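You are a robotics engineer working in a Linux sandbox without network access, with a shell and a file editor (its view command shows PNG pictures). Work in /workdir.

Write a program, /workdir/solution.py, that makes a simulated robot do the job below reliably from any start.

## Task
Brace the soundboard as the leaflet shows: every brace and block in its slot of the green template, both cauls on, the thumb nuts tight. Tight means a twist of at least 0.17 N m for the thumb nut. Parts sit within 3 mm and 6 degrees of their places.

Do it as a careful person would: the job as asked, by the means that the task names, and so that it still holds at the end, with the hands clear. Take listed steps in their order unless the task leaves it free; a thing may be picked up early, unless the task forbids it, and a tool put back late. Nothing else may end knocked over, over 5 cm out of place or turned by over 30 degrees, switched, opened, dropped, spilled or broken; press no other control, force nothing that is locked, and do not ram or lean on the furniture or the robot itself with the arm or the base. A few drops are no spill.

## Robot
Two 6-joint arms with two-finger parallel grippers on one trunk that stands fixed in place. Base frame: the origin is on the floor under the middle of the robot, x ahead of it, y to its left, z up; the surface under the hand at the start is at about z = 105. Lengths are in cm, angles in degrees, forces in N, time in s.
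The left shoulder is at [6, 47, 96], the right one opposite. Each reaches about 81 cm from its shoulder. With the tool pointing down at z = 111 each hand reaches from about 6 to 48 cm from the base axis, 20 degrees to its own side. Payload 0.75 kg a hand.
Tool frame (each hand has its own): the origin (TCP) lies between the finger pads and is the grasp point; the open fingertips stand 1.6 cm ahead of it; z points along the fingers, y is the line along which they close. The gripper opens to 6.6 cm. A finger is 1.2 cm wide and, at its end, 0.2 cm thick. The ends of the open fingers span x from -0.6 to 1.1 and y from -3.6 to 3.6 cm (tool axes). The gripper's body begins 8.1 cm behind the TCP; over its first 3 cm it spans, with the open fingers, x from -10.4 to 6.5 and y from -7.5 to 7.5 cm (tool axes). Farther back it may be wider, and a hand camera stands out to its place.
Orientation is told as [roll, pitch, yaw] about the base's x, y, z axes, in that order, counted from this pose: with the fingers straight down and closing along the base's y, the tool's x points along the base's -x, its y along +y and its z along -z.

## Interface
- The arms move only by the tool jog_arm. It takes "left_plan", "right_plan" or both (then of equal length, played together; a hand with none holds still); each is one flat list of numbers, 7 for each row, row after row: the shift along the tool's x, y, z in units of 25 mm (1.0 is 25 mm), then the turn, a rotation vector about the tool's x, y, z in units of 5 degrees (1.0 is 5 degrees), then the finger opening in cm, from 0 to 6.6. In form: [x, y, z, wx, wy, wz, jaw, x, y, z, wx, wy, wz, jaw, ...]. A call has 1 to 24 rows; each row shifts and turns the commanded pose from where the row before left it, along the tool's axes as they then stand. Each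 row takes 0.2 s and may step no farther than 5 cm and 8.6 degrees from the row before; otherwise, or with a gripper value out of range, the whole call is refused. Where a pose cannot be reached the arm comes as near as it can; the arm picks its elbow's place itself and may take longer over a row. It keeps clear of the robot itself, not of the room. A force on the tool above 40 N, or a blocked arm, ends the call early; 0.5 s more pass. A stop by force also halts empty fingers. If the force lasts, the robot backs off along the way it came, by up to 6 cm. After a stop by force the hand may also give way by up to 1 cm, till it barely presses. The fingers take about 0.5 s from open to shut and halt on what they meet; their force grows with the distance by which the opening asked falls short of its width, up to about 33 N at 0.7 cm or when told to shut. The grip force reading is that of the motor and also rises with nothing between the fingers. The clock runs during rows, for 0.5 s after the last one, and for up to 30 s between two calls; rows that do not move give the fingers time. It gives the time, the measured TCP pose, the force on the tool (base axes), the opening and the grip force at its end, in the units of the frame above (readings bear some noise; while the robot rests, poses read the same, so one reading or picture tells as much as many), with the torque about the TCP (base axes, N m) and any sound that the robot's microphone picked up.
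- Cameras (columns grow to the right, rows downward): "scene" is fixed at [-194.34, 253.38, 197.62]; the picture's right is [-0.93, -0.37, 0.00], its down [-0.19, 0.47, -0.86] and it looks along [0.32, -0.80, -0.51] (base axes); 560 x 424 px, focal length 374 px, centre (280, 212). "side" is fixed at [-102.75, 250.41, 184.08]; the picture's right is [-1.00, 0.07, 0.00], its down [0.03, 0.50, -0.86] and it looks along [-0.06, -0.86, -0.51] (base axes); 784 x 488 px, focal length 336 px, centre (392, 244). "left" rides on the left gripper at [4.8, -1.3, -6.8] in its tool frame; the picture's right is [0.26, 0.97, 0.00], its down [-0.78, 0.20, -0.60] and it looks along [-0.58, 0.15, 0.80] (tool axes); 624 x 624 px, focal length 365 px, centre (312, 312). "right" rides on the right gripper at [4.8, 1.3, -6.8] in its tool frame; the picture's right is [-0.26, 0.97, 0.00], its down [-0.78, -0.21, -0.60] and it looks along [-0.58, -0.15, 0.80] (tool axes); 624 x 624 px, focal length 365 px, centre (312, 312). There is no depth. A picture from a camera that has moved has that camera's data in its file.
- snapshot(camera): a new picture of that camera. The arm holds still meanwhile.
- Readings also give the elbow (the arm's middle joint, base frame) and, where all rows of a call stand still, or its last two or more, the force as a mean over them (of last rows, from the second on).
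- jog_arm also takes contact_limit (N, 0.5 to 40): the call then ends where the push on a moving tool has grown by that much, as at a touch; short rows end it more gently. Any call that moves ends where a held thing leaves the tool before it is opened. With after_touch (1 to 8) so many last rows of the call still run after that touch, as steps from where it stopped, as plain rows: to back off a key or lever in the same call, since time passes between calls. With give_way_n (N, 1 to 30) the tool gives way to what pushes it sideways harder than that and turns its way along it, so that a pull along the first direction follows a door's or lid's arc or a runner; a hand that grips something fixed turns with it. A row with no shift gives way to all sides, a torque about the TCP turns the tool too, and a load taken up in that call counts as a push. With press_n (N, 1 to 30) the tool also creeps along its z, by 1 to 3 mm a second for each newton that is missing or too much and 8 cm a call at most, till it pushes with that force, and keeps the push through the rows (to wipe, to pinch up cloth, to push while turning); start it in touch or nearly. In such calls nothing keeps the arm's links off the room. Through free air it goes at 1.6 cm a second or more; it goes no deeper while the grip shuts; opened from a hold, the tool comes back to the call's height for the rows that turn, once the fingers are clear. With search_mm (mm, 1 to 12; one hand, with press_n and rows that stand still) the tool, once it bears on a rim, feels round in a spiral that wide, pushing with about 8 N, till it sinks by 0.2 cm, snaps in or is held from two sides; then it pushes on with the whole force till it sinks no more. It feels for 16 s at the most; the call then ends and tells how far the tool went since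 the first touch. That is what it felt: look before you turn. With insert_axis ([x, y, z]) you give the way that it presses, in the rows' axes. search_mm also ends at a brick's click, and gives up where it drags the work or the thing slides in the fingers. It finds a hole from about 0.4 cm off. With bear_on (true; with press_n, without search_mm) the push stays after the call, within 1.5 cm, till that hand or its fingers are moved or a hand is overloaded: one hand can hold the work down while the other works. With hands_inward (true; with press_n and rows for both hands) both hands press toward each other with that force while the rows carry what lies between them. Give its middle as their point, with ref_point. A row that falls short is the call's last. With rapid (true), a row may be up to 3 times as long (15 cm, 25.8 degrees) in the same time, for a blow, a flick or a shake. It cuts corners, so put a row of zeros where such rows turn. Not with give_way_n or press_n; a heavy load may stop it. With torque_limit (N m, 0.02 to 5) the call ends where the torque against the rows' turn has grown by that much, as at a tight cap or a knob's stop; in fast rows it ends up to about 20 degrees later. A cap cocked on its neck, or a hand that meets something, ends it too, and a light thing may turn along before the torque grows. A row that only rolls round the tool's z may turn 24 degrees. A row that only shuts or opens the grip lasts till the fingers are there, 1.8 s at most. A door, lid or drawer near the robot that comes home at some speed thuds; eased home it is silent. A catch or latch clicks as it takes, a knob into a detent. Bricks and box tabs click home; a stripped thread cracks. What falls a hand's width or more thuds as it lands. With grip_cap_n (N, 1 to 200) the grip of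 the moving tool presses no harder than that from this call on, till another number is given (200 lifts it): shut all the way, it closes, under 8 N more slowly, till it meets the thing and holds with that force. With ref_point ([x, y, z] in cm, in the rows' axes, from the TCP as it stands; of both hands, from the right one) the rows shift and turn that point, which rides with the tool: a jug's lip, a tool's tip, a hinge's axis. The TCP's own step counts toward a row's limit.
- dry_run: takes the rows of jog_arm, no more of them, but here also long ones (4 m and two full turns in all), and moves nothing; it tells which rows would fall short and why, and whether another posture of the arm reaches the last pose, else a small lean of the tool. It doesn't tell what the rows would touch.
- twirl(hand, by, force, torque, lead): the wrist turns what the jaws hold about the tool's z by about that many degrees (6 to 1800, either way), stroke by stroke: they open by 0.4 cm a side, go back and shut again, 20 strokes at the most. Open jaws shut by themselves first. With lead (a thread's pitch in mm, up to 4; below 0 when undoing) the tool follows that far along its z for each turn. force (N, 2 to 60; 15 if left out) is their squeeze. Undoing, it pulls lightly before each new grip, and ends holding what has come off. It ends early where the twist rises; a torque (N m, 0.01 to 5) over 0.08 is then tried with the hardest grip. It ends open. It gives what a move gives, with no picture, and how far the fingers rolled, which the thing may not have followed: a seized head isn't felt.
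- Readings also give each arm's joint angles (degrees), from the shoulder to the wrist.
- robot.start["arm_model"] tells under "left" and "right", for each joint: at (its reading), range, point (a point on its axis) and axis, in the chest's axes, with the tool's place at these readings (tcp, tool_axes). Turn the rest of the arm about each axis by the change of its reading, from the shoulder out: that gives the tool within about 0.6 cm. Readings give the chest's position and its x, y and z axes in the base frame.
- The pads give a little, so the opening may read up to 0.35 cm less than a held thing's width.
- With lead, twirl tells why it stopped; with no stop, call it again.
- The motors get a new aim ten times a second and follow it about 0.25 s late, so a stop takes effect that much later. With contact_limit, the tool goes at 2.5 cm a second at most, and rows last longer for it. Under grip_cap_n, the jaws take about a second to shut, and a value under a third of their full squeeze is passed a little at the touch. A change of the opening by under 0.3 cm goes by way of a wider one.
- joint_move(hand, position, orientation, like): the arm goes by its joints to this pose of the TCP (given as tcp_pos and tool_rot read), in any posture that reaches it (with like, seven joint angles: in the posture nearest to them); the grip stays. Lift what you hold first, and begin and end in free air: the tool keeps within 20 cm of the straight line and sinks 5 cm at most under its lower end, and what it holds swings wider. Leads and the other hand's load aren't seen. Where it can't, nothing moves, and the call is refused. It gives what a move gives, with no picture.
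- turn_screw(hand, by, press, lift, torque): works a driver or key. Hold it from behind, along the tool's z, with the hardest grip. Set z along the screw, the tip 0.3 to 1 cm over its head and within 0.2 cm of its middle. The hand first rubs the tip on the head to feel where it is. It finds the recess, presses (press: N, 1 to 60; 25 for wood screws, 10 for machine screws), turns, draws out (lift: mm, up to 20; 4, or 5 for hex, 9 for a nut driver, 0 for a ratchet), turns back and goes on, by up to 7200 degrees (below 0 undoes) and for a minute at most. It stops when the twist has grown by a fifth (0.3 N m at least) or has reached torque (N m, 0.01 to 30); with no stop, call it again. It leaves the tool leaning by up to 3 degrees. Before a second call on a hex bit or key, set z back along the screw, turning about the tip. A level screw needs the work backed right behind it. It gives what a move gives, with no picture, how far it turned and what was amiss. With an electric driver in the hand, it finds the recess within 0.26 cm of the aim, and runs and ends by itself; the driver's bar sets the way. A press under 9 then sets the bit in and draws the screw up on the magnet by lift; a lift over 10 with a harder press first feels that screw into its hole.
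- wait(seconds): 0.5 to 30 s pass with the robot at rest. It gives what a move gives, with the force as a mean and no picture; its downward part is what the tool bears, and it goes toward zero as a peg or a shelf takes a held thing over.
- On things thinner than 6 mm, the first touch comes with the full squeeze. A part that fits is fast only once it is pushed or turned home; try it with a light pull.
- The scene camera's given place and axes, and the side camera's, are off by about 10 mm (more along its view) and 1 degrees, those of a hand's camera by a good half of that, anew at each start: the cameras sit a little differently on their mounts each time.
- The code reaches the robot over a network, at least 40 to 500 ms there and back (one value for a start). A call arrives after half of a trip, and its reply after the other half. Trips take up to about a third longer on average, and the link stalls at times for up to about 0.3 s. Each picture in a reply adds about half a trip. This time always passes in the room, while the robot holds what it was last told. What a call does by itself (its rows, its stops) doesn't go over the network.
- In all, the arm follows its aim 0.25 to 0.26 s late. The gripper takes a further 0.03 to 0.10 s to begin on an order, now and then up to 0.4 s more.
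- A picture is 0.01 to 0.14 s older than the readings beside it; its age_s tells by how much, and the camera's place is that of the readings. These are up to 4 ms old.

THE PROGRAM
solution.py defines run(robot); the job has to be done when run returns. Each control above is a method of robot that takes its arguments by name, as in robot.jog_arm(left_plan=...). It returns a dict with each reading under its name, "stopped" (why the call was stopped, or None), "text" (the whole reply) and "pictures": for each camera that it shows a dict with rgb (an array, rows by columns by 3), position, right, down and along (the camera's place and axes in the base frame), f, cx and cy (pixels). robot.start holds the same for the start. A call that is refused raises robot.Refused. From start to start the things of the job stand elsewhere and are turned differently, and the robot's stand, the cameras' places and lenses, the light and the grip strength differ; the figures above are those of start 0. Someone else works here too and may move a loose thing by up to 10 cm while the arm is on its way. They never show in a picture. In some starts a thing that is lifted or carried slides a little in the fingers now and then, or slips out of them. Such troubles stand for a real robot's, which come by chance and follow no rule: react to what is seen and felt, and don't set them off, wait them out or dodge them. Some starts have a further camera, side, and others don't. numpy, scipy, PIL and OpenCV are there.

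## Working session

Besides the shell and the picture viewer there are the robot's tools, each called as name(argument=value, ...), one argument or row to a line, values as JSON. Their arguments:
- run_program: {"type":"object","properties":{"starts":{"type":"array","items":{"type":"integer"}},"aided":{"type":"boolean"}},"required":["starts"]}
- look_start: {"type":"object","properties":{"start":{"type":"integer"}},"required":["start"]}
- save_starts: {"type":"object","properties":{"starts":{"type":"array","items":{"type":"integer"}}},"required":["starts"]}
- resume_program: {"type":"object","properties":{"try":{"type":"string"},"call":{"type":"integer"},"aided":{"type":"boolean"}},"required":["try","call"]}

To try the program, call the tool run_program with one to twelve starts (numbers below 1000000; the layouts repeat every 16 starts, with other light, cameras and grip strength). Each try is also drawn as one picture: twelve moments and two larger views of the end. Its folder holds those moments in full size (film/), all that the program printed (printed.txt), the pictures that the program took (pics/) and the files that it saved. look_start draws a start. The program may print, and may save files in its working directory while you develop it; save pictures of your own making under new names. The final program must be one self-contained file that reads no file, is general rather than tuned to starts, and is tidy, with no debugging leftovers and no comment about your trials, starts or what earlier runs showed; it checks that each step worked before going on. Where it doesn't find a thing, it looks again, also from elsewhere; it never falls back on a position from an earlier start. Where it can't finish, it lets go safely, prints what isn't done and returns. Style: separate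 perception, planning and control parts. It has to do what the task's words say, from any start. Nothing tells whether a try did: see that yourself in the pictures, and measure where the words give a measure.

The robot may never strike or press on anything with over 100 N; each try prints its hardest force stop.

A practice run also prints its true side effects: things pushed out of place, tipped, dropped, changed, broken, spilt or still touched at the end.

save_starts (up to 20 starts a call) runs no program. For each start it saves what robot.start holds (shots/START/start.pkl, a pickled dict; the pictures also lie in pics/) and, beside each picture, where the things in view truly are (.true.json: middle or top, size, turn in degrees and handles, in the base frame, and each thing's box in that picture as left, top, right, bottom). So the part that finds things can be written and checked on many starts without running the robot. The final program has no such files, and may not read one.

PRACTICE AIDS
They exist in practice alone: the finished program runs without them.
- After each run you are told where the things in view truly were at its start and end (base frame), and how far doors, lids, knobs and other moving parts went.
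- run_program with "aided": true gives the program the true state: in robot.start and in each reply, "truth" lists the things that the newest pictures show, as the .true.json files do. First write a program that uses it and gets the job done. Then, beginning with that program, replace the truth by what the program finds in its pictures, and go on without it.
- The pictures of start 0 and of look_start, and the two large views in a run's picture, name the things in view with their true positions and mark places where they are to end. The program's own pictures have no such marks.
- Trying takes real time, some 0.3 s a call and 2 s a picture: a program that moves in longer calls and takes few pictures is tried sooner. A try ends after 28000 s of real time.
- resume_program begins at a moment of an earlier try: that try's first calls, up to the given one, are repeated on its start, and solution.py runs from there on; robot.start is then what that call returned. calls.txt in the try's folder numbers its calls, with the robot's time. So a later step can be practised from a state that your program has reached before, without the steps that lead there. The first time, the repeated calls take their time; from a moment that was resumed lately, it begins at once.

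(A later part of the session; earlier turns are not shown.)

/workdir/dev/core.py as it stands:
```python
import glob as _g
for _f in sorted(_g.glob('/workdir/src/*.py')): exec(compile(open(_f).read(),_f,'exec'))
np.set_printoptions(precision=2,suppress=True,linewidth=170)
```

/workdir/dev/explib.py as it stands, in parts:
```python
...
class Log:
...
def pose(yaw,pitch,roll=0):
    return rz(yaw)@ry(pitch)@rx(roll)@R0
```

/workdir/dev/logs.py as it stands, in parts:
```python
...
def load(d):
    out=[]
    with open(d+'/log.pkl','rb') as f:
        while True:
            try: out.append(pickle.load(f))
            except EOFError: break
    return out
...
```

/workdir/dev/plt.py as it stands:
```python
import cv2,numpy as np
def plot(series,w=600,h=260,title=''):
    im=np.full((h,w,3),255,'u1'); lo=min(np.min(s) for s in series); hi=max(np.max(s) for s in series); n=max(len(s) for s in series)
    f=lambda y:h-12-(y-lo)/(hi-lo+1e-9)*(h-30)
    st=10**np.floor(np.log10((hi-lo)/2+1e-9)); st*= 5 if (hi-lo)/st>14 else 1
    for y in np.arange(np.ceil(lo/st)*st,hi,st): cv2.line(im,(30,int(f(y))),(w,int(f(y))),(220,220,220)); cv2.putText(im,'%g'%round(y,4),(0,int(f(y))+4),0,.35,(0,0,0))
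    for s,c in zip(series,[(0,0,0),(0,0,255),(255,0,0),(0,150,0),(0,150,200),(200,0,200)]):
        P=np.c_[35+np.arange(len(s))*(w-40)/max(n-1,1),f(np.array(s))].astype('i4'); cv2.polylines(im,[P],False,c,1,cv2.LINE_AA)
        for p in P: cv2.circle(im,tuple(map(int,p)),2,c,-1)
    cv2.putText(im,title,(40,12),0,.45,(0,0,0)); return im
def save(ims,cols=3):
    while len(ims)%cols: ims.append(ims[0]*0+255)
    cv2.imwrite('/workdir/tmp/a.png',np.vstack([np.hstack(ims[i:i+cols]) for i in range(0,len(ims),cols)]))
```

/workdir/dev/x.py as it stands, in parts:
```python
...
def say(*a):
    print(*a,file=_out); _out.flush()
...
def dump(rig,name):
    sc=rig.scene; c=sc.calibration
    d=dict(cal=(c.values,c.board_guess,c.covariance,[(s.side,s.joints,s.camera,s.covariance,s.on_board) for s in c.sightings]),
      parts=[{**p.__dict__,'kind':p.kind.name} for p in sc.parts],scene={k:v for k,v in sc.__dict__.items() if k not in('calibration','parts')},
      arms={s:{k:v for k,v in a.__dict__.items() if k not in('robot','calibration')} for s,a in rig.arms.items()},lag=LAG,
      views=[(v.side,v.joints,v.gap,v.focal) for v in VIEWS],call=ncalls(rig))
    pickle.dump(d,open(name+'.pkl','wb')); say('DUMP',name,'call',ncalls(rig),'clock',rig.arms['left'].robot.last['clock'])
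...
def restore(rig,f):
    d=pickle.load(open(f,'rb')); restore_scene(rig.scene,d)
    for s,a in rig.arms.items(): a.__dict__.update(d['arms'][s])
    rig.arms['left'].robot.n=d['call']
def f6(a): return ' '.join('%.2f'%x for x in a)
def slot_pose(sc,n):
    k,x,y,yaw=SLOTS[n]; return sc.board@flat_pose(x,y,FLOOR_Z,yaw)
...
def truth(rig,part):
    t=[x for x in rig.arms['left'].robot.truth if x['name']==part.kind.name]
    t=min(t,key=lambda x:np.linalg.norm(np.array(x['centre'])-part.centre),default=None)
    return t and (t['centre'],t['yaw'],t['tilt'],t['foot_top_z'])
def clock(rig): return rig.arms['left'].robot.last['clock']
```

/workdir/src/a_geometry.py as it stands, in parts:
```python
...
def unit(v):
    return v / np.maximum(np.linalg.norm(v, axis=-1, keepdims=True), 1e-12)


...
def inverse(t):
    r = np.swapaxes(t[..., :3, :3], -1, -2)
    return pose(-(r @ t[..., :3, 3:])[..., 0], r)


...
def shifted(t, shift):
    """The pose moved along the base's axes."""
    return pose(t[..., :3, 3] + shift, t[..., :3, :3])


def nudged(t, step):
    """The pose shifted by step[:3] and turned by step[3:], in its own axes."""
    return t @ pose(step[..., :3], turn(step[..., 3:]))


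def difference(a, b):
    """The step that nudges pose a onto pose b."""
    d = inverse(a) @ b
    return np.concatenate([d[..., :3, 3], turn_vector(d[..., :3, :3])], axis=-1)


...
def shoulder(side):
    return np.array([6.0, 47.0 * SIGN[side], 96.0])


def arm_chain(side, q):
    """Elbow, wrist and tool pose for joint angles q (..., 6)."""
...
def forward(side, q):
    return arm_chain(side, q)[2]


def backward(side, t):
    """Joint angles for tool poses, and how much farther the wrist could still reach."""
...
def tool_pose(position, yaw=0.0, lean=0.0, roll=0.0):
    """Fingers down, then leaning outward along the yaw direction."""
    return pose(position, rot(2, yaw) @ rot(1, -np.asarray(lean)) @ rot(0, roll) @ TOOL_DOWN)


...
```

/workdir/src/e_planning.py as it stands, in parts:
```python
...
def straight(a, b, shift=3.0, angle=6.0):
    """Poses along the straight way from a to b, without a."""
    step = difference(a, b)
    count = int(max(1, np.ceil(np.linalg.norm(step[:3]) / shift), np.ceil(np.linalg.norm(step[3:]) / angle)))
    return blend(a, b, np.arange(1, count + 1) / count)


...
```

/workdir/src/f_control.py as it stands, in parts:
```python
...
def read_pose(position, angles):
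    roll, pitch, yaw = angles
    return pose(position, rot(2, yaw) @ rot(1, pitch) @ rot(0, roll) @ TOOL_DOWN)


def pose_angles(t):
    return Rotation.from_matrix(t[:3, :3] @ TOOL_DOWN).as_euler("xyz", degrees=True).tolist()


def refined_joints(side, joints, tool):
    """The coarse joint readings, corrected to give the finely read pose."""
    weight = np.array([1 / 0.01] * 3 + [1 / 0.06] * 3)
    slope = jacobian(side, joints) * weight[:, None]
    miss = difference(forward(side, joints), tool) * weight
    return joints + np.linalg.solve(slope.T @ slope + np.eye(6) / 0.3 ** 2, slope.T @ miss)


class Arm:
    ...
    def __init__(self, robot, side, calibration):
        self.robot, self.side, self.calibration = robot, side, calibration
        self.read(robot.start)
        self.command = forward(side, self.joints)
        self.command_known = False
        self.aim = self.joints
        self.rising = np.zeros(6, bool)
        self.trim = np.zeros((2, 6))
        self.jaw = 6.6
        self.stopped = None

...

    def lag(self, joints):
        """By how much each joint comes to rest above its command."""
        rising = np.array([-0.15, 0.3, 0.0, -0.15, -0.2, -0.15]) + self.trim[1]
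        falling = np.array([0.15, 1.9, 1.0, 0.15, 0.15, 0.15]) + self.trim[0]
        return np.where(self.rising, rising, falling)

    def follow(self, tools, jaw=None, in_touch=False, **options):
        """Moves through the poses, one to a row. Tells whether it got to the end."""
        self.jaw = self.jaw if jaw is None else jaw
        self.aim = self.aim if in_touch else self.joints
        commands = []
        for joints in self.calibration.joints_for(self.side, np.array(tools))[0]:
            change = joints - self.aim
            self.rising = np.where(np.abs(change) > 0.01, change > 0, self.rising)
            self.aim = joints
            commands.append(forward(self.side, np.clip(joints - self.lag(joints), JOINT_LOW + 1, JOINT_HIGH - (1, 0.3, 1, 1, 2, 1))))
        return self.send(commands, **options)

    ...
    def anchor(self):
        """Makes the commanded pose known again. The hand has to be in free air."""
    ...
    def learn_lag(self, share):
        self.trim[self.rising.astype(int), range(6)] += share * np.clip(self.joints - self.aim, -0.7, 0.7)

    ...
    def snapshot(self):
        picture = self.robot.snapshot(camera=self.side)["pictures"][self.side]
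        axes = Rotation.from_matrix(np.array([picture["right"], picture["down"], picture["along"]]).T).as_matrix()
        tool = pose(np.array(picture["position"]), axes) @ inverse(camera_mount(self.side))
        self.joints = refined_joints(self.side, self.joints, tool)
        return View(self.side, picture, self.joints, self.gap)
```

resume_program(
  try="runs/011_start0",
  call=49,
  aided=true,
)

```text
start 0: the program ran to its end; ended at 163 s after 24 calls; force stops 0; side effects: br x under is still touched; picture: runs/013_start0/film.png
truly, at the start (base frame, cm): lower cross brace middle [47.8, 35.2, 80.8], turned -3.0 degrees; upper cross brace middle [48.3, 38.6, 80.8], turned -1.0 degrees; long tone bar middle [45.5, 61.2, 80.6], turned -46.0 degrees; short tone bar middle [50.5, 47.2, 80.6], turned -120.0 degrees; shoulder bar middle [70.7, 51.8, 80.8], turned -65.0 degrees; finger brace middle [33.4, 32.3, 80.6], turned 0.0 degrees; short brace middle [37.1, 55.8, 80.6], turned -110.0 degrees; finger brace middle [41.9, 46.2, 80.6], turned -20.0 degrees; short brace middle [51.3, 31.6, 80.6], turned -9.0 degrees; neck block middle [56.5, -46.7, 83.0], turned -179.0 degrees; tail block middle [40.1, -46.1, 83.2], turned -122.0 degrees; walnut caul middle [51.1, -19.4, 80.7], turned 4.0 degrees; walnut caul middle [47.9, -28.0, 80.7], turned 1.0 degrees; thumb nut middle [49.3, -41.4, 80.7], turned -39.0 degrees; bracing board middle [50.0, 7.0, 83.3], turned -90.0 degrees
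truly, at the end (base frame, cm): lower cross brace middle [47.2, 7.9, 85.9], turned -44.0 degrees; upper cross brace middle [48.3, 38.6, 80.8], turned -1.0 degrees; short tone bar middle [50.5, 47.2, 80.6], turned -120.0 degrees; shoulder bar middle [70.7, 51.8, 80.8], turned -65.0 degrees; finger brace middle [33.4, 32.3, 80.6], turned 0.0 degrees; short brace middle [37.1, 55.8, 80.6], turned -110.0 degrees; finger brace middle [41.9, 46.2, 80.6], turned -20.0 degrees; short brace middle [51.3, 31.6, 80.6], turned -9.0 degrees; neck block middle [56.5, -46.7, 83.0], turned -179.0 degrees; tail block middle [40.1, -46.1, 83.2], turned -122.0 degrees; walnut caul middle [51.1, -19.4, 80.7], turned 4.0 degrees; walnut caul middle [47.9, -28.0, 80.7], turned 1.0 degrees; bracing board middle [50.0, 7.0, 83.3], turned -90.0 degrees; leaflet middle [77.9, 7.0, 93.3], turned -90.0 degrees
```

```bash
cd /workdir; cat $(ls -d runs/* | tail -1)/notes.txt
```

```text
trial (0, 0.15, 0, 0, 0, 0) 3 4
   hover -0.05 0.14 0.49 0.02 0.05 -0.12 F 1.98 0.15 2.70 78.6
SHORT left ['the left tool went since the first touch: [-0.05, -0.19, -0.44]']
   searched 0.11 -0.00 -0.14 0.03 -0.36 -0.29 F 9.69 -1.75 4.80 96.0
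     ['the left tool went since the first touch: [-0.05, -0.19, -0.44]']
   truth ([47.8, 7.8, 83.1], -45.0, 0, [82.3, 83.9])
   up 0.14 1.07 2.13 0.41 -0.75 0.30 F 0.85 0.00 -4.90 97.5
trial (0.2, -0.15, 0, 0, 0, 0.3) 3 4
   hover 0.01 -0.14 0.25 0.15 0.27 0.19 F -0.00 0.57 1.40 100.7
SHORT left ['the left tool went since the first touch: [0.06, 0.06, -0.03]']
   searched 0.09 0.02 -0.19 -0.40 0.33 -0.08 F -16.11 -3.71 7.30 118.2
     ['the left tool went since the first touch: [0.06, 0.06, -0.03]']
   truth ([47.8, 7.8, 83.1], -45.0, 0, [82.3, 83.9])
   up 0.33 1.59 1.49 -0.02 -0.07 0.92 F 0.07 0.50 -4.10 119.5
trial (-0.2, 0, 0, 0, 0, -0.3) 6 4
   hover -0.35 0.15 0.43 0.22 0.15 -0.08 F 1.56 -0.85 3.00 122.6
SHORT left ['the left tool went since the first touch: [-0.55, 0.15, -0.25]']
   searched -0.71 -0.16 -0.03 0.62 -0.81 0.06 F 14.91 2.51 8.50 139.9
     ['the left tool went since the first touch: [-0.55, 0.15, -0.25]']
   truth ([47.1, 8.3, 83.3], -45.0, 1, [82.3, 84.3])
   up -1.13 -1.21 1.64 0.60 0.09 -0.52 F 0.07 0.07 -4.40 141.2
trial (0.1, 0.25, 0, 0, 0, 0) 1 5
   hover 0.02 0.22 0.46 -0.09 0.04 -0.04 F 1.84 -0.56 3.00 144.3
SHORT left ['the left tool went since the first touch: [-0.7, -0.09, -0.31]']
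   searched -0.42 -0.34 0.15 -0.30 0.06 0.66 F 13.08 -0.33 4.50 161.4
     ['the left tool went since the first touch: [-0.7, -0.09, -0.31]']
   truth ([47.2, 7.9, 83.5], -44.0, 0, [82.7, 84.3])
   up -0.44 -0.30 2.53 -0.21 -0.13 0.60 F 1.06 -0.63 -4.60 162.7
```

```bash
cd /workdir/dev
python -c "import mujoco" 2>&1 | tail -1; cat e1.py; grep -n "def run" -A40 ../runs/006_start9/solution.py | cut -c1-220; python e1.py | head -90 | cut -c1-150
```

```text
import pickle,sys
from plt import *
exec(open('core.py').read())
rec=pickle.load(open('../runs/008_start0/rec.pkl','rb'))
ims=[]
c0=rec[0][1]
for tag in('zero','ax1','ax0','ax2'):
    R=[x for x in rec if x[0]==tag]
    C=np.array([difference(c0,x[1]) for x in R]); M=np.array([difference(c0,x[2]) for x in R])
    ax=int(tag[2]) if tag!='zero' else 0
    ims.append(plot([C[:,ax]]+[M[:,i]-(M[0,i]-C[0,i]) for i in range(3)],title=tag+' cmd,x,y,z'))
    Q=np.array([backward('left',x[2])[0]-backward('left',x[1])[0] for x in R])
    ims.append(plot(list(Q.T),title='q-qc'))
    Q=np.array([backward('left',x[2])[0] for x in R])
    ims.append(plot(list((Q-Q[0]).T),title='q'))
save(ims)
last=None
for x in rec:
    if isinstance(x[0],tuple):
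        if x[0][:2]!=last: last=x[0][:2]; print(); print(last,end=' ')
        d=difference(forward('left',x[0][2]),x[2]); print('%.2f/%.1f'%(np.linalg.norm(d[:3]),np.linalg.norm(d[3:])),end=' ')
print(); print([(round(x[3],2),round(x[5],2)) for x in rec[:6]])
3:def run(robot):
4-    r=Log(robot); out=[]
5-    L=Arm(r,'left')
6-    def qgo(q,hold=0,tag=''):
7-        p,R=fk('left',q); a=L.go(p,R,hold=hold,quiet=True); out.append((tag,q.copy(),a))
8-    for P,Rr in (([45,25,92],[0,0,-30]),([60,10,92],[0,-30,-30])):
9-        a=r.joint_move(hand='left',position=P,orientation=Rr); print(a['text'][:200])
10-        L.p=np.array(P,float); L.R=rpy(Rr); q=ik('left',L.p,L.R); out.append(('jm',q.copy(),a))
11-        out.append(('wait',q.copy(),r.wait(seconds=2)))
12-        for k in list(range(1,13))+list(range(11,-13,-1))+list(range(-11,1)): qgo(q+k*.15,tag='ramp')
13-        out.append(('wait',q.copy(),r.wait(seconds=2)))
14-        out.append(('wait',q.copy(),r.wait(seconds=10)))
15-        for amp in (2,-2):
16-            qgo(q+amp,tag='pre')
17-            rows=[]
18-            for k in range(20): rows+=L.rows(*fk('left',q+(-1)**(k//2)*1.2*(1-k/20)))
19-            rows+=L.rows(*fk('left',q))
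20-            out.append(('dither',q.copy(),r.jog_arm(left_plan=[float(x) for w in rows for x in w])))
21-            out.append(('wait',q.copy(),r.wait(seconds=1)))
22-    pickle.dump(out,open('out.pkl','wb'))
23-    print('real',time.time()-r.t0)

('plain', 0) 0.40/0.5 0.39/0.6 0.33/0.5 0.22/0.1 0.19/0.5 0.08/0.1 0.06/0.1 0.08/0.3 
('plain', 1) 0.42/0.6 0.26/0.6 0.25/0.1 0.29/0.2 0.26/0.6 0.22/0.5 0.18/0.6 0.11/0.5 
('plain', 2) 0.43/0.5 0.52/0.7 0.51/0.8 0.35/0.4 0.18/0.2 0.26/0.2 0.24/0.4 0.06/0.4 
('plain', 3) 0.56/0.6 0.62/0.7 0.59/1.1 0.06/0.3 0.14/0.3 0.20/0.5 0.22/0.6 0.21/0.4 
('half', 0) 0.37/0.8 0.35/0.4 0.37/0.2 0.41/0.3 0.47/0.6 0.54/0.9 0.45/0.7 0.39/0.7 
('half', 1) 0.38/0.6 0.38/0.6 0.34/0.5 0.36/0.5 0.27/0.3 0.26/0.3 0.29/0.4 0.27/0.3 
('half', 2) 0.53/1.0 0.47/0.8 0.42/0.5 0.42/0.6 0.42/0.4 0.38/0.4 0.38/0.5 0.26/0.3 
('half', 3) 0.67/1.0 0.61/0.8 0.60/0.8 0.58/0.8 0.41/0.5 0.29/0.3 0.25/0.4 0.33/0.1 
('dither', 0) 1.08/1.1 0.10/0.4 0.08/0.4 0.26/0.5 0.19/0.2 0.09/0.3 0.20/0.3 0.14/0.0 
('dither', 1) 1.03/1.2 0.07/0.3 0.09/0.3 0.14/0.5 0.22/0.5 0.17/0.2 0.09/0.1 0.11/0.3 
('dither', 2) 1.03/0.8 0.16/0.4 0.10/0.2 0.13/0.2 0.07/0.1 0.08/0.3 0.11/0.3 0.04/0.3 
('dither', 3) 0.78/1.0 0.12/0.3 0.10/0.2 0.12/0.3 0.09/0.1 0.05/0.2 0.04/0.1 0.11/0.2 
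('smalldither', 0) 0.53/0.3 0.58/0.9 0.42/0.6 0.16/0.5 0.05/0.3 0.07/0.1 0.16/0.3 0.12/0.1 
('smalldither', 1) 0.68/0.7 0.62/0.7 0.22/0.3 0.22/0.3 0.17/0.2 0.19/0.4 0.20/0.2 0.13/0.3 
('smalldither', 2) 0.79/1.2 0.58/0.7 0.03/0.2 0.19/0.3 0.33/0.6 0.05/0.2 0.05/0.1 0.05/0.2 
('smalldither', 3) 0.63/0.7 0.46/0.4 0.20/0.3 0.07/0.3 0.07/0.2 0.11/0.6 0.22/0.6 0.13/0.2 
[(2.4, 2.39), (3.1, 3.14), (3.9, 3.92), (4.7, 4.76), (5.4, 5.49), (6.2, 6.84)]
```

View /workdir/tmp/a.png

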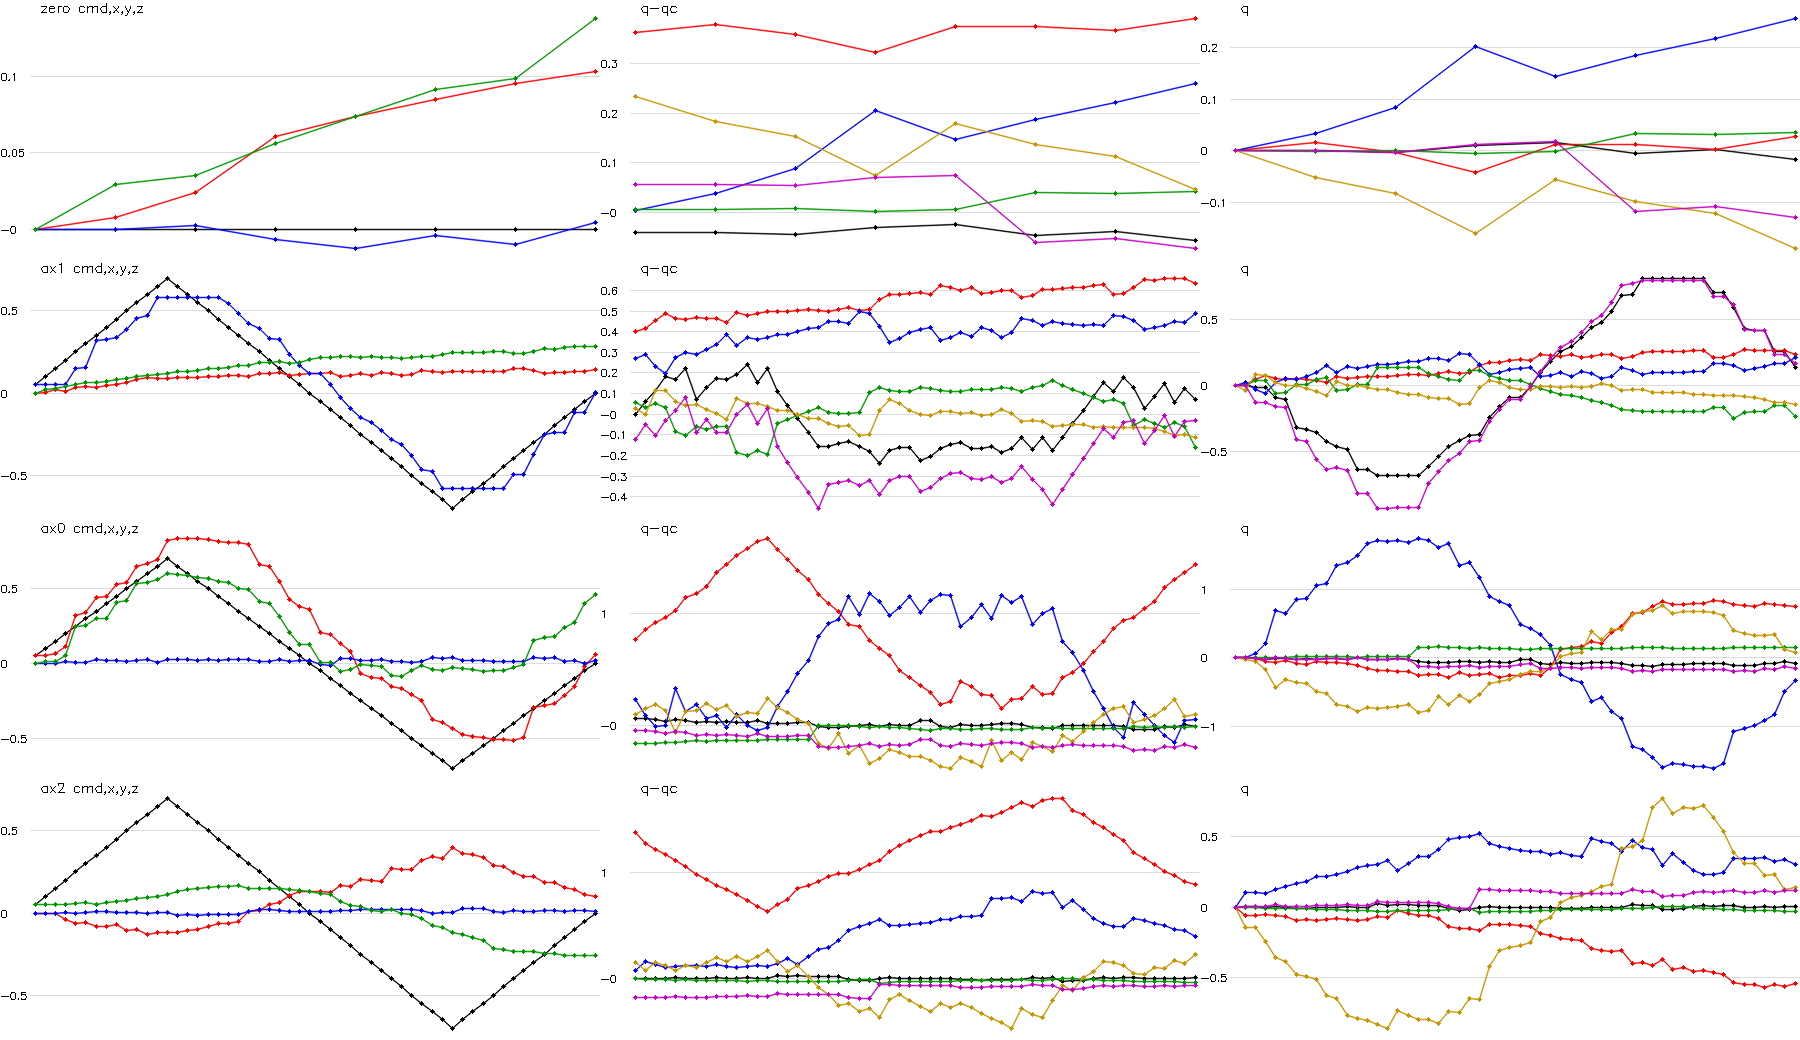

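```bash
cd /workdir/dev; cat plt.py; grep -n "def run" -A50 ../runs/008_start0/solution.py | cut -c1-200
```

```text
import cv2,numpy as np
def plot(series,w=600,h=260,title=''):
    im=np.full((h,w,3),255,'u1'); lo=min(np.min(s) for s in series); hi=max(np.max(s) for s in series); n=max(len(s) for s in series)
    f=lambda y:h-12-(y-lo)/(hi-lo+1e-9)*(h-30)
    st=10**np.floor(np.log10((hi-lo)/2+1e-9)); st*= 5 if (hi-lo)/st>14 else 1
    for y in np.arange(np.ceil(lo/st)*st,hi,st): cv2.line(im,(30,int(f(y))),(w,int(f(y))),(220,220,220)); cv2.putText(im,'%g'%round(y,4),(0,int(f(y))+4),0,.35,(0,0,0))
    for s,c in zip(series,[(0,0,0),(0,0,255),(255,0,0),(0,150,0),(0,150,200),(200,0,200)]):
        P=np.c_[35+np.arange(len(s))*(w-40)/max(n-1,1),f(np.array(s))].astype('i4'); cv2.polylines(im,[P],False,c,1,cv2.LINE_AA)
        for p in P: cv2.circle(im,tuple(map(int,p)),2,c,-1)
    cv2.putText(im,title,(40,12),0,.45,(0,0,0)); return im
def save(ims,cols=3):
    while len(ims)%cols: ims.append(ims[0]*0+255)
    cv2.imwrite('/workdir/tmp/a.png',np.vstack([np.hstack(ims[i:i+cols]) for i in range(0,len(ims),cols)]))
5:def run(robot):
6-    r=Log(robot); side='left'; t0=time.time()
7-    def read():
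8-        return pose(np.array(r.last[side+'_tcp_pos']),kin.rpy(r.last[side+'_tool_rot']))
9-    st={}
10-    def jm(T):
11-        r.joint_move(hand=side,position=[float(x) for x in T[:3,3]],orientation=[float(x) for x in kin.to_rpy(T[:3,:3])]); st['c']=T
12-    def send(Ts,**k):
13-        rows=[]
14-        for T in Ts:
15-            d=difference(st['c'],T); rows+=list(d[:3]/2.5)+list(d[3:]/5)+[3.0]; st['c']=T
16-        r.jog_arm(**{side+'_plan':[float(x) for x in rows]},**k)
17-        rec.append((st['tag'],st['c'],read(),r.last['clock'],r.last[side+'_force'],time.time()-t0))
18-    rec=[]
19-    T0=tool_pose((45,18,95),-35,15)
20-    jm(T0)
21-    st['tag']='zero'
22-    for i in range(8): send([st['c']])
23-    for ax in (1,0,2):
24-        st['tag']='ax%d'%ax
25-        for s,n in((1,14),(-1,28),(1,14)):
26-            for i in range(n):
27-                d=np.zeros(6); d[ax]=s*0.05; send([nudged(st['c'],d)])
28-    rng=np.random.default_rng(1)
29-    for mode in ('plain','half','dither','smalldither'):
30-        for k in range(4):
31-            st['tag']='move'
32-            G=tool_pose(np.array((45,18,93))+rng.uniform(-5,5,3),-35+rng.uniform(-20,20),rng.uniform(0,35))
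33-            c=st['c']; send(list(blend(c,shifted(G,[0,0,3]),np.arange(1,9)/8))+[shifted(G,[0,0,2]),shifted(G,[0,0,1]),G])
34-            qg=backward(side,G)[0]
35-            st['tag']=(mode,k,qg)
36-            for i in range(8):
37-                qc=backward(side,st['c'])[0]+(qg-backward(side,read())[0])*(0.5 if mode=='half' else 1)
38-                if 'dither' in mode:
39-                    a=np.array([.5,1.5,.8,.6,.6,.6])*(1 if mode=='dither' else .4)
40-                    send([forward(side,qc+a*w) for w in (1,-.85,.7,-.55,.4,-.25,.1,0)])
41-                else: send([forward(side,qc)])
42-    pickle.dump(rec,open('rec.pkl','wb'))
43-    print(time.time()-t0)
```

```bash
cd /workdir; cat > solution.py <<'E'
import sys; sys.path.insert(0,'/workdir/dev')
exec(open('/workdir/dev/core.py').read()); exec(open('/workdir/dev/x.py').read())
def run(robot):
    r=Log(robot); rng=np.random.default_rng(1); rec=[]
    cmd={}
    def read(s):
        return refined_joints(s,np.delete(r.last[s+'_joint angles'],2),read_pose(np.array(r.last[s+'_tcp_pos']),r.last[s+'_tool_rot']))
    def jm(s,T):
        r.joint_move(hand=s,position=T[:3,3].tolist(),orientation=pose_angles(T)); cmd[s]=T
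    def send(tag,Q):
        plan={}
        for s in SIDES:
            rows=[]
            for q in Q[s]:
                T=forward(s,q); d=difference(cmd[s],T); rows+=list(d[:3]/2.5)+list(d[3:]/5)+[3.0]; cmd[s]=T
            plan[s+'_plan']=[float(x) for x in rows]
        r.jog_arm(**plan)
        for s in SIDES: rec.append((tag,s,np.array(Q[s]),read(s),r.last[s+'_force'],r.last['clock']))
    for s in SIDES: 
        T=read_pose(np.array(r.last[s+'_tcp_pos']),r.last[s+'_tool_rot']); jm(s,shifted(T,UP*(113-T[2,3]))); jm(s,tool_pose((30,30*SIGN[s],112),0,0))
    for n,(x,y,yaw,lean) in enumerate(((30,28,-30,-5),(42,20,-40,0),(53,18,-20,20),(62,22,-30,40))):
        q0={}
        for s in SIDES:
            T=tool_pose((x,y*SIGN[s],90+3*(n==3)),yaw*SIGN[s],lean); jm(s,T); q0[s]=backward(s,T)[0]
        U=np.array([-.5,-2.0,-1.4,-.6,-.6,-.6])
        for i in range(6): send((n,'same'),{s:[q0[s]+U,q0[s]+U,q0[s]+.15*U,q0[s]] for s in SIDES})
        for i in range(7):
            d={s:q0[s]+rng.uniform(-.2,.2,6) for s in SIDES}; send((n,'vary'),{s:[d[s]+U,d[s]+U,d[s]+.15*U,d[s]] for s in SIDES})
        for i in range(5):
            d={s:q0[s]+rng.uniform(-.2,.2,6) for s in SIDES}; send((n,'slow'),{s:[d[s]+U*k for k in (1,1,.2,.15,.1,.05,0)] for s in SIDES})
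        for i in range(4):
            d={s:q0[s]+rng.uniform(-.2,.2,6) for s in SIDES}; send((n,'back'),{s:[d[s]-U*k for k in (1,1,.15,0)] for s in SIDES})
    pickle.dump(rec,open('rec.pkl','wb'))
E
```

```text
(no output)
```

run_program(
  starts=[1,6,7],
  aided=true,
)

```text
start 1: the program ran to its end; ended at 152 s after 100 calls; force stops 0; side effects: none; picture: runs/014_start1/film.png
truly, at the start (base frame, cm): lower cross brace middle [45.7, 27.1, 80.8], turned 87.0 degrees; upper cross brace middle [73.7, 35.7, 80.8], turned -6.0 degrees; long tone bar middle [79.4, 56.4, 80.6], turned -169.0 degrees; shoulder bar middle [56.6, 45.1, 80.8], turned 10.0 degrees; finger brace middle [64.1, 59.3, 80.6], turned -122.0 degrees; short brace middle [57.6, 59.5, 80.6], turned 64.0 degrees; short brace middle [50.5, -46.9, 80.6], turned -62.0 degrees; neck block middle [62.5, -43.0, 83.0], turned 109.0 degrees; tail block middle [52.7, -34.9, 83.2], turned -85.0 degrees; walnut caul middle [65.6, -19.4, 80.7], turned 0.0 degrees; walnut caul middle [64.1, -24.8, 80.7], turned 4.0 degrees; thumb nut middle [75.7, -41.5, 80.7], turned 153.0 degrees; thumb nut middle [61.3, -36.7, 80.7], turned -109.0 degrees; thumb nut middle [79.4, -31.8, 80.7], turned -173.0 degrees
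truly, at the end (base frame, cm): lower cross brace middle [45.7, 27.1, 80.8], turned 87.0 degrees; upper cross brace middle [73.7, 35.7, 80.8], turned -6.0 degrees; long tone bar middle [79.4, 56.4, 80.6], turned -169.0 degrees; shoulder bar middle [56.6, 45.1, 80.8], turned 10.0 degrees; finger brace middle [64.1, 59.3, 80.6], turned -122.0 degrees; short brace middle [57.6, 59.5, 80.6], turned 64.0 degrees; neck block middle [62.5, -43.0, 83.0], turned 109.0 degrees; tail block middle [52.7, -34.9, 83.2], turned -85.0 degrees; walnut caul middle [65.6, -19.4, 80.7], turned 0.0 degrees; walnut caul middle [64.1, -24.8, 80.7], turned 4.0 degrees; thumb nut middle [79.4, -31.8, 80.7], turned -173.0 degrees; bracing board middle [65.0, 7.0, 83.3], turned -90.0 degrees; leaflet middle [92.9, 7.0, 93.3], turned -90.0 degrees

start 6: the program ran to its end; ended at 189 s after 100 calls; force stops 0; side effects: none; picture: runs/014_start6/film.png
truly, at the start (base frame, cm): lower cross brace middle [65.9, 34.1, 80.8], turned 172.0 degrees; upper cross brace middle [53.3, 39.4, 80.8], turned -1.0 degrees; long tone bar middle [53.8, 51.3, 80.6], turned -14.0 degrees; short tone bar middle [78.7, 44.9, 80.6], turned -123.0 degrees; shoulder bar middle [48.4, 43.5, 80.8], turned 3.0 degrees; short brace middle [69.9, 54.5, 80.6], turned -135.0 degrees; finger brace middle [47.2, 58.6, 80.6], turned 146.0 degrees; short brace middle [37.6, 55.3, 80.6], turned -40.0 degrees; neck block middle [38.1, -39.2, 83.0], turned 155.0 degrees; tail block middle [73.7, -48.1, 83.2], turned -161.0 degrees; walnut caul middle [54.2, -19.2, 80.7], turned -2.0 degrees; walnut caul middle [55.2, -24.3, 80.7], turned 1.0 degrees; thumb nut middle [37.5, -28.6, 80.7],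 turned -177.0 degrees; thumb nut middle [64.6, -30.0, 80.7], turned -146.0 degrees; thumb nut middle [76.7, -31.3, 80.7], turned -132.0 degrees; bracing board middle [55.0, 7.0, 83.3], turned -90.0 degrees
truly, at the end (base frame, cm): lower cross brace middle [65.9, 34.1, 80.8], turned 172.0 degrees; upper cross brace middle [53.3, 39.4, 80.8], turned -1.0 degrees; long tone bar middle [53.8, 51.3, 80.6], turned -14.0 degrees; short tone bar middle [78.7, 44.9, 80.6], turned -123.0 degrees; shoulder bar middle [48.4, 43.5, 80.8], turned 3.0 degrees; short brace middle [69.9, 54.5, 80.6], turned -135.0 degrees; finger brace middle [47.2, 58.6, 80.6], turned 146.0 degrees; short brace middle [37.6, 55.3, 80.6], turned -40.0 degrees; neck block middle [38.1, -39.2, 83.0], turned 155.0 degrees; tail block middle [73.7, -48.1, 83.2], turned -161.0 degrees; walnut caul middle [54.2, -19.2, 80.7], turned -2.0 degrees; walnut caul middle [55.2, -24.3, 80.7], turned 1.0 degrees; thumb nut middle [64.6, -30.0, 80.7], turned -146.0 degrees; thumb nut middle [76.7, -31.3, 80.7], turned -132.0 degrees; bracing board middle [55.0, 7.0, 83.3], turned -90.0 degrees; leaflet middle [82.9, 7.0, 93.3], turned -90.0 degrees

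start 7: the program ran to its end; ended at 174 s after 100 calls; force stops 0; side effects: none; picture: runs/014_start7/film.png
truly, at the start (base frame, cm): lower cross brace middle [55.6, 28.8, 80.8], turned 1.0 degrees; upper cross brace middle [72.3, 49.9, 80.8], turned -14.0 degrees; long tone bar middle [46.0, 46.0, 80.6], turned 54.0 degrees; short tone bar middle [44.4, 34.0, 80.6], turned -6.0 degrees; shoulder bar middle [48.5, 37.5, 80.8], turned 0.0 degrees; finger brace middle [75.5, 41.5, 80.6], turned 174.0 degrees; short brace middle [65.4, 33.1, 80.6], turned 22.0 degrees; finger brace middle [57.2, 57.1, 80.6], turned -2.0 degrees; short brace middle [42.2, 56.2, 80.6], turned 23.0 degrees; neck block middle [73.6, -27.2, 83.0], turned -148.0 degrees; tail block middle [35.6, -32.2, 83.2], turned 166.0 degrees; walnut caul middle [52.2, -24.3, 80.7], turned -1.0 degrees; walnut caul middle [54.4, -35.4, 80.7], turned 3.0 degrees; thumb nut middle [46.2, -43.0, 80.7], turned -21.0 degrees; thumb nut middle [58.3, -46.0, 80.7], turned 100.0 degrees; thumb nut middle [54.1, -55.3, 80.7], turned -4.0 degrees
truly, at the end (base frame, cm): lower cross brace middle [55.6, 28.8, 80.8], turned 1.0 degrees; upper cross brace middle [72.3, 49.9, 80.8], turned -14.0 degrees; long tone bar middle [46.0, 46.0, 80.6], turned 54.0 degrees; short tone bar middle [44.4, 34.0, 80.6], turned -6.0 degrees; shoulder bar middle [48.5, 37.5, 80.8], turned 0.0 degrees; finger brace middle [75.5, 41.5, 80.6], turned 174.0 degrees; short brace middle [65.4, 33.1, 80.6], turned 22.0 degrees; finger brace middle [57.2, 57.1, 80.6], turned -2.0 degrees; short brace middle [42.2, 56.2, 80.6], turned 23.0 degrees; neck block middle [73.6, -27.2, 83.0], turned -148.0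 degrees; tail block middle [35.6, -32.2, 83.2], turned 166.0 degrees; walnut caul middle [52.2, -24.3, 80.7], turned -1.0 degrees; walnut caul middle [54.4, -35.4, 80.7], turned 3.0 degrees; thumb nut middle [58.3, -46.0, 80.7], turned 100.0 degrees; thumb nut middle [54.1, -55.3, 80.7], turned -4.0 degrees; thumb nut middle [53.2, -42.4, 80.7], turned -78.0 degrees
```

```bash
cd /workdir/dev; cat > e2.py <<'E'
import pickle,glob,sys
exec(open('core.py').read())
for f in sorted(glob.glob('../runs/014_start*/rec.pkl')):
    rec=pickle.load(open(f,'rb')); print(f)
    for n in range(4):
        for s in SIDES:
            o=[]
            for m in ('same','vary','slow','back'):
                R=[x for x in rec if x[0]==(n,m) and x[1]==s][1:]
                E=np.array([x[3]-x[2][-1] for x in R]); P=np.array([difference(forward(s,x[2][-1]),forward(s,x[3]))[:3] for x in R])
                o.append('%s %s|%s'%(m[0],' '.join('%5.2f'%v for v in E.mean(0)[:5]) if m in('vary','back') else '',' '.join('%.1f'%v for v in 10*P.std(0,ddof=1))))
            print(n,s[0],' '.join(o))
E
python e2.py
```

```text
../runs/014_start1/rec.pkl
0 l s |0.7 0.4 0.9 v -0.15  0.28 -0.22 -0.30 -0.21|0.2 0.4 0.6 s |0.3 1.0 0.2 b -0.00  1.53  0.65 -0.13  0.14|0.6 0.5 0.2
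0 r s |0.4 0.3 0.4 v -0.17  0.25 -0.00 -0.18 -0.24|0.7 0.5 0.6 s |0.4 0.5 0.4 b -0.15  1.45  0.89  0.13 -0.16|0.4 0.2 0.4
1 l s |1.0 0.5 0.4 v -0.18  0.37 -0.01 -0.09 -0.19|0.7 0.3 0.6 s |0.1 0.7 0.6 b  0.12  1.89  0.91  0.08  0.04|0.8 0.1 0.1
1 r s |0.7 0.3 0.6 v -0.09  0.50 -0.11 -0.23 -0.30|0.4 0.3 0.5 s |0.5 0.2 0.4 b  0.05  1.96  0.68  0.13  0.10|0.4 0.7 0.2
2 l s |1.0 0.4 0.5 v -0.29  0.25  0.17 -0.01 -0.25|0.5 0.3 0.5 s |0.9 0.3 0.8 b  0.09  1.99  0.98  0.31  0.26|0.9 0.6 0.3
2 r s |0.7 0.6 0.9 v -0.25  0.25  0.39  0.06 -0.22|0.9 0.4 0.6 s |1.0 0.5 0.8 b -0.01  1.78  1.22  0.48  0.18|0.6 0.7 0.9
3 l s |0.5 0.6 0.4 v -0.14  0.29  0.13 -0.24 -0.01|0.8 0.6 0.6 s |1.5 0.2 0.5 b  0.13  1.97  1.52  0.33 -0.19|0.2 0.7 0.0
3 r s |0.6 0.5 0.6 v -0.13  0.29  0.31 -0.18 -0.04|0.9 0.8 0.3 s |0.7 0.5 0.5 b  0.18  1.88  1.40  0.26 -0.23|0.5 0.5 0.6
../runs/014_start6/rec.pkl
0 l s |0.5 0.4 1.0 v -0.18  0.28 -0.14 -0.29 -0.14|0.6 0.5 0.6 s |0.5 0.5 0.6 b -0.09  1.32  0.95  0.05 -0.00|1.0 0.1 0.8
0 r s |1.0 0.6 0.5 v -0.36  0.01  0.34 -0.09 -0.36|0.7 0.7 1.2 s |0.7 1.0 0.8 b  0.05  1.58  0.57  0.03 -0.06|1.5 0.2 0.5
1 l s |0.6 0.2 0.9 v -0.15  0.57 -0.12 -0.16 -0.32|0.9 1.0 0.8 s |0.2 0.5 0.2 b -0.16  1.58  1.17  0.23  0.02|0.6 1.2 0.5
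1 r s |1.0 0.6 0.9 v -0.03  0.27  0.08 -0.25 -0.25|0.8 0.9 0.9 s |0.5 1.2 1.2 b -0.07  2.06  0.24  0.18  0.48|0.8 0.4 0.6
2 l s |1.0 0.7 1.1 v -0.30  0.33  0.20  0.07 -0.23|1.4 1.8 1.2 s |1.1 1.0 0.7 b -0.06  2.08  0.70  0.40  0.23|0.9 0.6 0.5
2 r s |1.4 0.4 0.9 v -0.22  0.11  0.37  0.02 -0.16|1.4 1.3 0.9 s |0.9 0.5 1.1 b  0.06  1.82  1.00  0.22  0.25|0.8 1.2 0.8
3 l s |1.1 1.5 0.7 v  0.04  0.05  0.67 -0.17 -0.26|1.1 1.1 0.7 s |0.8 0.3 0.8 b  0.09  2.27  0.83  0.12  0.14|0.6 1.3 0.7
3 r s |1.3 1.3 0.3 v -0.12  0.28  0.24 -0.17  0.01|0.6 0.9 1.4 s |1.2 1.1 0.7 b  0.11  2.13  1.09  0.20 -0.19|0.5 0.9 1.3
../runs/014_start7/rec.pkl
0 l s |0.6 0.3 0.7 v -0.37  0.17 -0.08 -0.16 -0.22|0.6 0.7 0.4 s |1.0 0.6 0.6 b -0.21  1.33  0.94  0.08 -0.00|0.7 0.1 0.2
0 r s |0.6 0.4 0.3 v -0.17  0.07  0.05 -0.19 -0.24|0.9 0.5 0.7 s |0.9 0.7 0.7 b -0.10  1.37  0.84 -0.03 -0.04|0.4 1.0 0.6
1 l s |0.9 0.5 0.8 v -0.23  0.32  0.03 -0.05 -0.30|1.4 0.7 0.8 s |0.5 0.2 0.5 b -0.02  1.92  0.73  0.05  0.21|0.6 0.4 0.6
1 r s |0.7 0.4 0.7 v -0.03  0.28  0.18 -0.12 -0.31|1.0 0.7 0.9 s |1.2 0.3 1.1 b  0.09  2.05  0.63  0.11  0.23|0.5 0.6 0.3
2 l s |1.0 0.7 0.7 v -0.17  0.20  0.24 -0.00 -0.15|1.3 0.9 0.7 s |1.0 0.5 1.6 b  0.03  1.98  1.14  0.31  0.14|0.7 1.1 0.5
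2 r s |0.8 0.7 0.4 v -0.30  0.19  0.31  0.11 -0.15|0.9 0.4 1.0 s |0.7 0.1 0.5 b  0.05  1.69  1.29  0.45  0.16|0.6 1.1 0.1
3 l s |0.9 1.2 0.9 v -0.18  0.31  0.38  0.02 -0.23|1.4 1.3 0.6 s |0.8 0.4 0.5 b  0.11  2.14  1.35  0.31 -0.23|0.7 0.6 0.5
3 r s |0.5 0.8 0.2 v -0.06  0.40 -0.02 -0.12  0.04|0.9 0.4 0.7 s |1.6 0.5 0.7 b  0.32  1.87  1.53  0.01 -0.22|2.0 1.0 0.9
```

```bash
cd /workdir; python - <<'E'
p='src/f_control.py'; s=open(p).read()
a=s.index('    def lag(self'); b=s.index('    def follow')
s=s[:a]+'''    def lag(self, joints):
        """By how much each joint comes to rest above its command."""
        _, wrist, tool = arm_chain(self.side, joints)
        outward = (wrist - shoulder(self.side)) * (1, 1, 0)
        reach, overhang = np.linalg.norm(outward), unit(outward) @ tool[:3, 2]
        rising = np.array([-0.17, 0.3, 0.02 + 0.5 * overhang, -0.13, -0.22, -0.17])
        falling = np.array([0.1, 0.3 + 0.034 * reach, 0.82 + 0.75 * overhang, 0.17, 0.12, 0.13])
        return np.where(self.rising, rising, falling) + self.trim

'''+s[b:]
s=s.replace("self.trim = np.zeros((2, 6))","self.trim = np.zeros(6)")
s=s.replace("        self.trim[self.rising.astype(int), range(6)] += share * np.clip(self.joints - self.aim, -0.7, 0.7)","        self.trim += share * np.clip(self.joints - self.aim, -0.5, 0.5)")
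open(p,'w').write(s)
E
cat > solution.py <<'E'
import sys; sys.path.insert(0,'/workdir/dev')
exec(open('/workdir/dev/core.py').read()); exec(open('/workdir/dev/x.py').read())
def run(robot):
    r=Log(robot); rig=Rig(r); sc=rig.scene; restore(rig,'/workdir/runs/011_start0/hover.pkl')
    L,R=rig.arms['left'],rig.arms['right']; hold=sc.hold; p=[p for p in sc.parts if p.kind is LOWER_CROSS][0]; k=p.kind; G=slot_pose(sc,0); ih=inverse(hold)
    L.trim=np.zeros(6); R.trim=np.zeros(6)
    R.follow(straight(R.tool,R.tool@pose((3,0,-10))))
    def rep(n,t=False):
        if t: R.snapshot()
        say('  ',n,f6(difference(G,L.tool@hold)),'Fz %.1f'%L.force[2],clock(rig),truth(rig,p)[3] if t else '')
    rng=np.random.default_rng(0)
    for trial in range(8):
        err=rng.normal(size=6)*(.08,.06,0,0,0,.15); A=(.3,.45)[trial%2]
        say('trial',f6(err),A); g=nudged(G,err); L.trim*=0
        P=shifted(g,UP*1.5); L.anchor(); P1=shifted(g,UP*.65); L.follow(list(straight(L.tool,P@ih,1))+list(straight(P@ih,P1@ih,.3))); rep('hover'); L.learn_lag(.5)
        top=.4
        for call in range(3):
            t=np.arange(1,21); env=np.minimum(1,(20-t)/2)
            W=np.c_[.25*np.sin(2*np.pi*t/9)*env,A*np.sin(2*np.pi*t/4)*env,top-.45*t/20,0*t,0*t,0*t]
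            L.follow(list(nudged(g,W)@ih),in_touch=True); rep('wiggle',True)
            z=difference(G,L.tool@hold)[2]; top=z+.1
            if truth(rig,p)[3][1]<84.05: break
        L.follow(straight(L.tool,shifted(L.tool,UP*1.5),.6))
E
```

```text
(no output)
```

resume_program(
  try="runs/011_start0",
  call=49,
  aided=true,
)

```text
start 0: the program ran to its end; ended at 173 s after 49 calls; force stops 0; side effects: br x under is still touched; picture: runs/015_start0/film.png
truly, at the start (base frame, cm): lower cross brace middle [47.8, 35.2, 80.8], turned -3.0 degrees; upper cross brace middle [48.3, 38.6, 80.8], turned -1.0 degrees; long tone bar middle [45.5, 61.2, 80.6], turned -46.0 degrees; short tone bar middle [50.5, 47.2, 80.6], turned -120.0 degrees; shoulder bar middle [70.7, 51.8, 80.8], turned -65.0 degrees; finger brace middle [33.4, 32.3, 80.6], turned 0.0 degrees; short brace middle [37.1, 55.8, 80.6], turned -110.0 degrees; finger brace middle [41.9, 46.2, 80.6], turned -20.0 degrees; short brace middle [51.3, 31.6, 80.6], turned -9.0 degrees; neck block middle [56.5, -46.7, 83.0], turned -179.0 degrees; tail block middle [40.1, -46.1, 83.2], turned -122.0 degrees; walnut caul middle [51.1, -19.4, 80.7], turned 4.0 degrees; walnut caul middle [47.9, -28.0, 80.7], turned 1.0 degrees; thumb nut middle [49.3, -41.4, 80.7], turned -39.0 degrees; bracing board middle [50.0, 7.0, 83.3], turned -90.0 degrees
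truly, at the end (base frame, cm): lower cross brace middle [47.8, 7.7, 84.8], turned -45.0 degrees; upper cross brace middle [48.3, 38.6, 80.8], turned -1.0 degrees; short tone bar middle [50.5, 47.2, 80.6], turned -120.0 degrees; shoulder bar middle [70.7, 51.8, 80.8], turned -65.0 degrees; finger brace middle [33.4, 32.3, 80.6], turned 0.0 degrees; short brace middle [37.1, 55.8, 80.6], turned -110.0 degrees; finger brace middle [41.9, 46.2, 80.6], turned -20.0 degrees; short brace middle [51.3, 31.6, 80.6], turned -9.0 degrees; neck block middle [56.5, -46.7, 83.0], turned -179.0 degrees; tail block middle [40.1, -46.1, 83.2], turned -122.0 degrees; walnut caul middle [51.1, -19.4, 80.7], turned 4.0 degrees; walnut caul middle [47.9, -28.0, 80.7], turned 1.0 degrees; bracing board middle [50.0, 7.0, 83.3], turned -90.0 degrees; leaflet middle [77.9, 7.0, 93.3], turned -90.0 degrees
```

```bash
cd /workdir; cat $(ls -d runs/* | tail -1)/notes.txt
```

```text
trial 0.01 -0.01 0.00 0.00 -0.00 0.05 0.3
   hover -0.01 0.02 0.61 -0.08 0.04 -0.04 Fz 3.5 78.1 
   wiggle 0.05 -0.06 0.04 -0.16 0.05 0.06 Fz -1.8 82.7 [82.4, 84.1]
   wiggle 0.02 -0.04 -0.05 -0.06 0.04 0.08 Fz -2.0 87.6 [82.3, 83.9]
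trial 0.10 0.06 -0.00 -0.00 -0.00 0.01 0.45
   hover 0.03 0.06 0.65 0.13 0.05 -0.11 Fz 3.0 90.3 
   wiggle 0.12 -0.03 0.03 0.03 0.05 -0.12 Fz -1.2 95.1 [82.3, 84.1]
   wiggle 0.13 -0.04 -0.09 -0.05 -0.14 -0.01 Fz -0.4 99.8 [82.3, 83.9]
trial -0.19 -0.01 -0.00 -0.00 -0.00 -0.05 0.3
   hover -0.23 -0.02 0.56 0.13 -0.03 -0.19 Fz 2.2 102.5 
   wiggle -0.05 -0.08 0.22 -0.05 -0.35 -0.01 Fz -1.7 107.0 [82.5, 84.3]
   wiggle -0.06 -0.09 0.09 0.05 -0.34 -0.18 Fz -1.6 111.7 [82.3, 84.2]
   wiggle -0.03 -0.06 -0.05 0.05 -0.14 -0.09 Fz -1.8 116.5 [82.3, 84.0]
trial 0.03 0.06 -0.00 0.00 -0.00 0.05 0.45
   hover -0.01 -0.07 0.68 0.01 0.25 -0.24 Fz 3.0 119.1 
   wiggle 0.10 -0.01 -0.04 0.15 -0.15 0.02 Fz -2.0 123.7 [82.3, 83.9]
trial 0.07 0.01 -0.00 -0.00 -0.00 0.03 0.3
   hover 0.04 -0.04 0.77 0.13 0.05 -0.12 Fz 3.2 126.3 
   wiggle 0.09 -0.07 -0.07 0.16 -0.13 0.12 Fz -2.3 130.9 [82.3, 83.9]
trial -0.08 -0.01 -0.00 0.00 0.00 0.05 0.45
   hover -0.06 -0.08 0.70 0.16 -0.03 0.19 Fz 3.2 133.6 
   wiggle -0.06 -0.04 0.11 0.24 -0.03 -0.07 Fz -0.8 138.2 [82.5, 84.1]
   wiggle -0.06 -0.08 -0.04 0.24 -0.03 -0.17 Fz -0.9 142.9 [82.3, 84.0]
trial -0.05 -0.01 0.00 0.00 -0.00 0.23 0.3
   hover -0.04 -0.12 0.70 -0.03 0.16 0.46 Fz 2.8 145.6 
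   wiggle -0.04 -0.08 0.13 0.04 -0.07 -0.20 Fz -3.1 150.2 [82.4, 84.2]
   wiggle -0.04 -0.08 -0.03 0.25 -0.03 -0.07 Fz -1.7 154.9 [82.3, 84.0]
trial 0.11 0.05 0.00 -0.00 0.00 0.29 0.45
   hover -0.06 -0.08 0.31 0.14 0.47 0.09 Fz 0.5 157.7 
   wiggle 0.18 -0.05 0.16 0.28 -0.23 0.23 Fz -1.8 162.3 [82.4, 84.3]
   wiggle 0.12 -0.02 0.03 0.25 0.05 0.12 Fz -0.4 167.0 [82.4, 84.1]
   wiggle 0.12 -0.05 -0.01 0.16 0.07 0.21 Fz -0.7 171.7 [82.3, 84.1]
```

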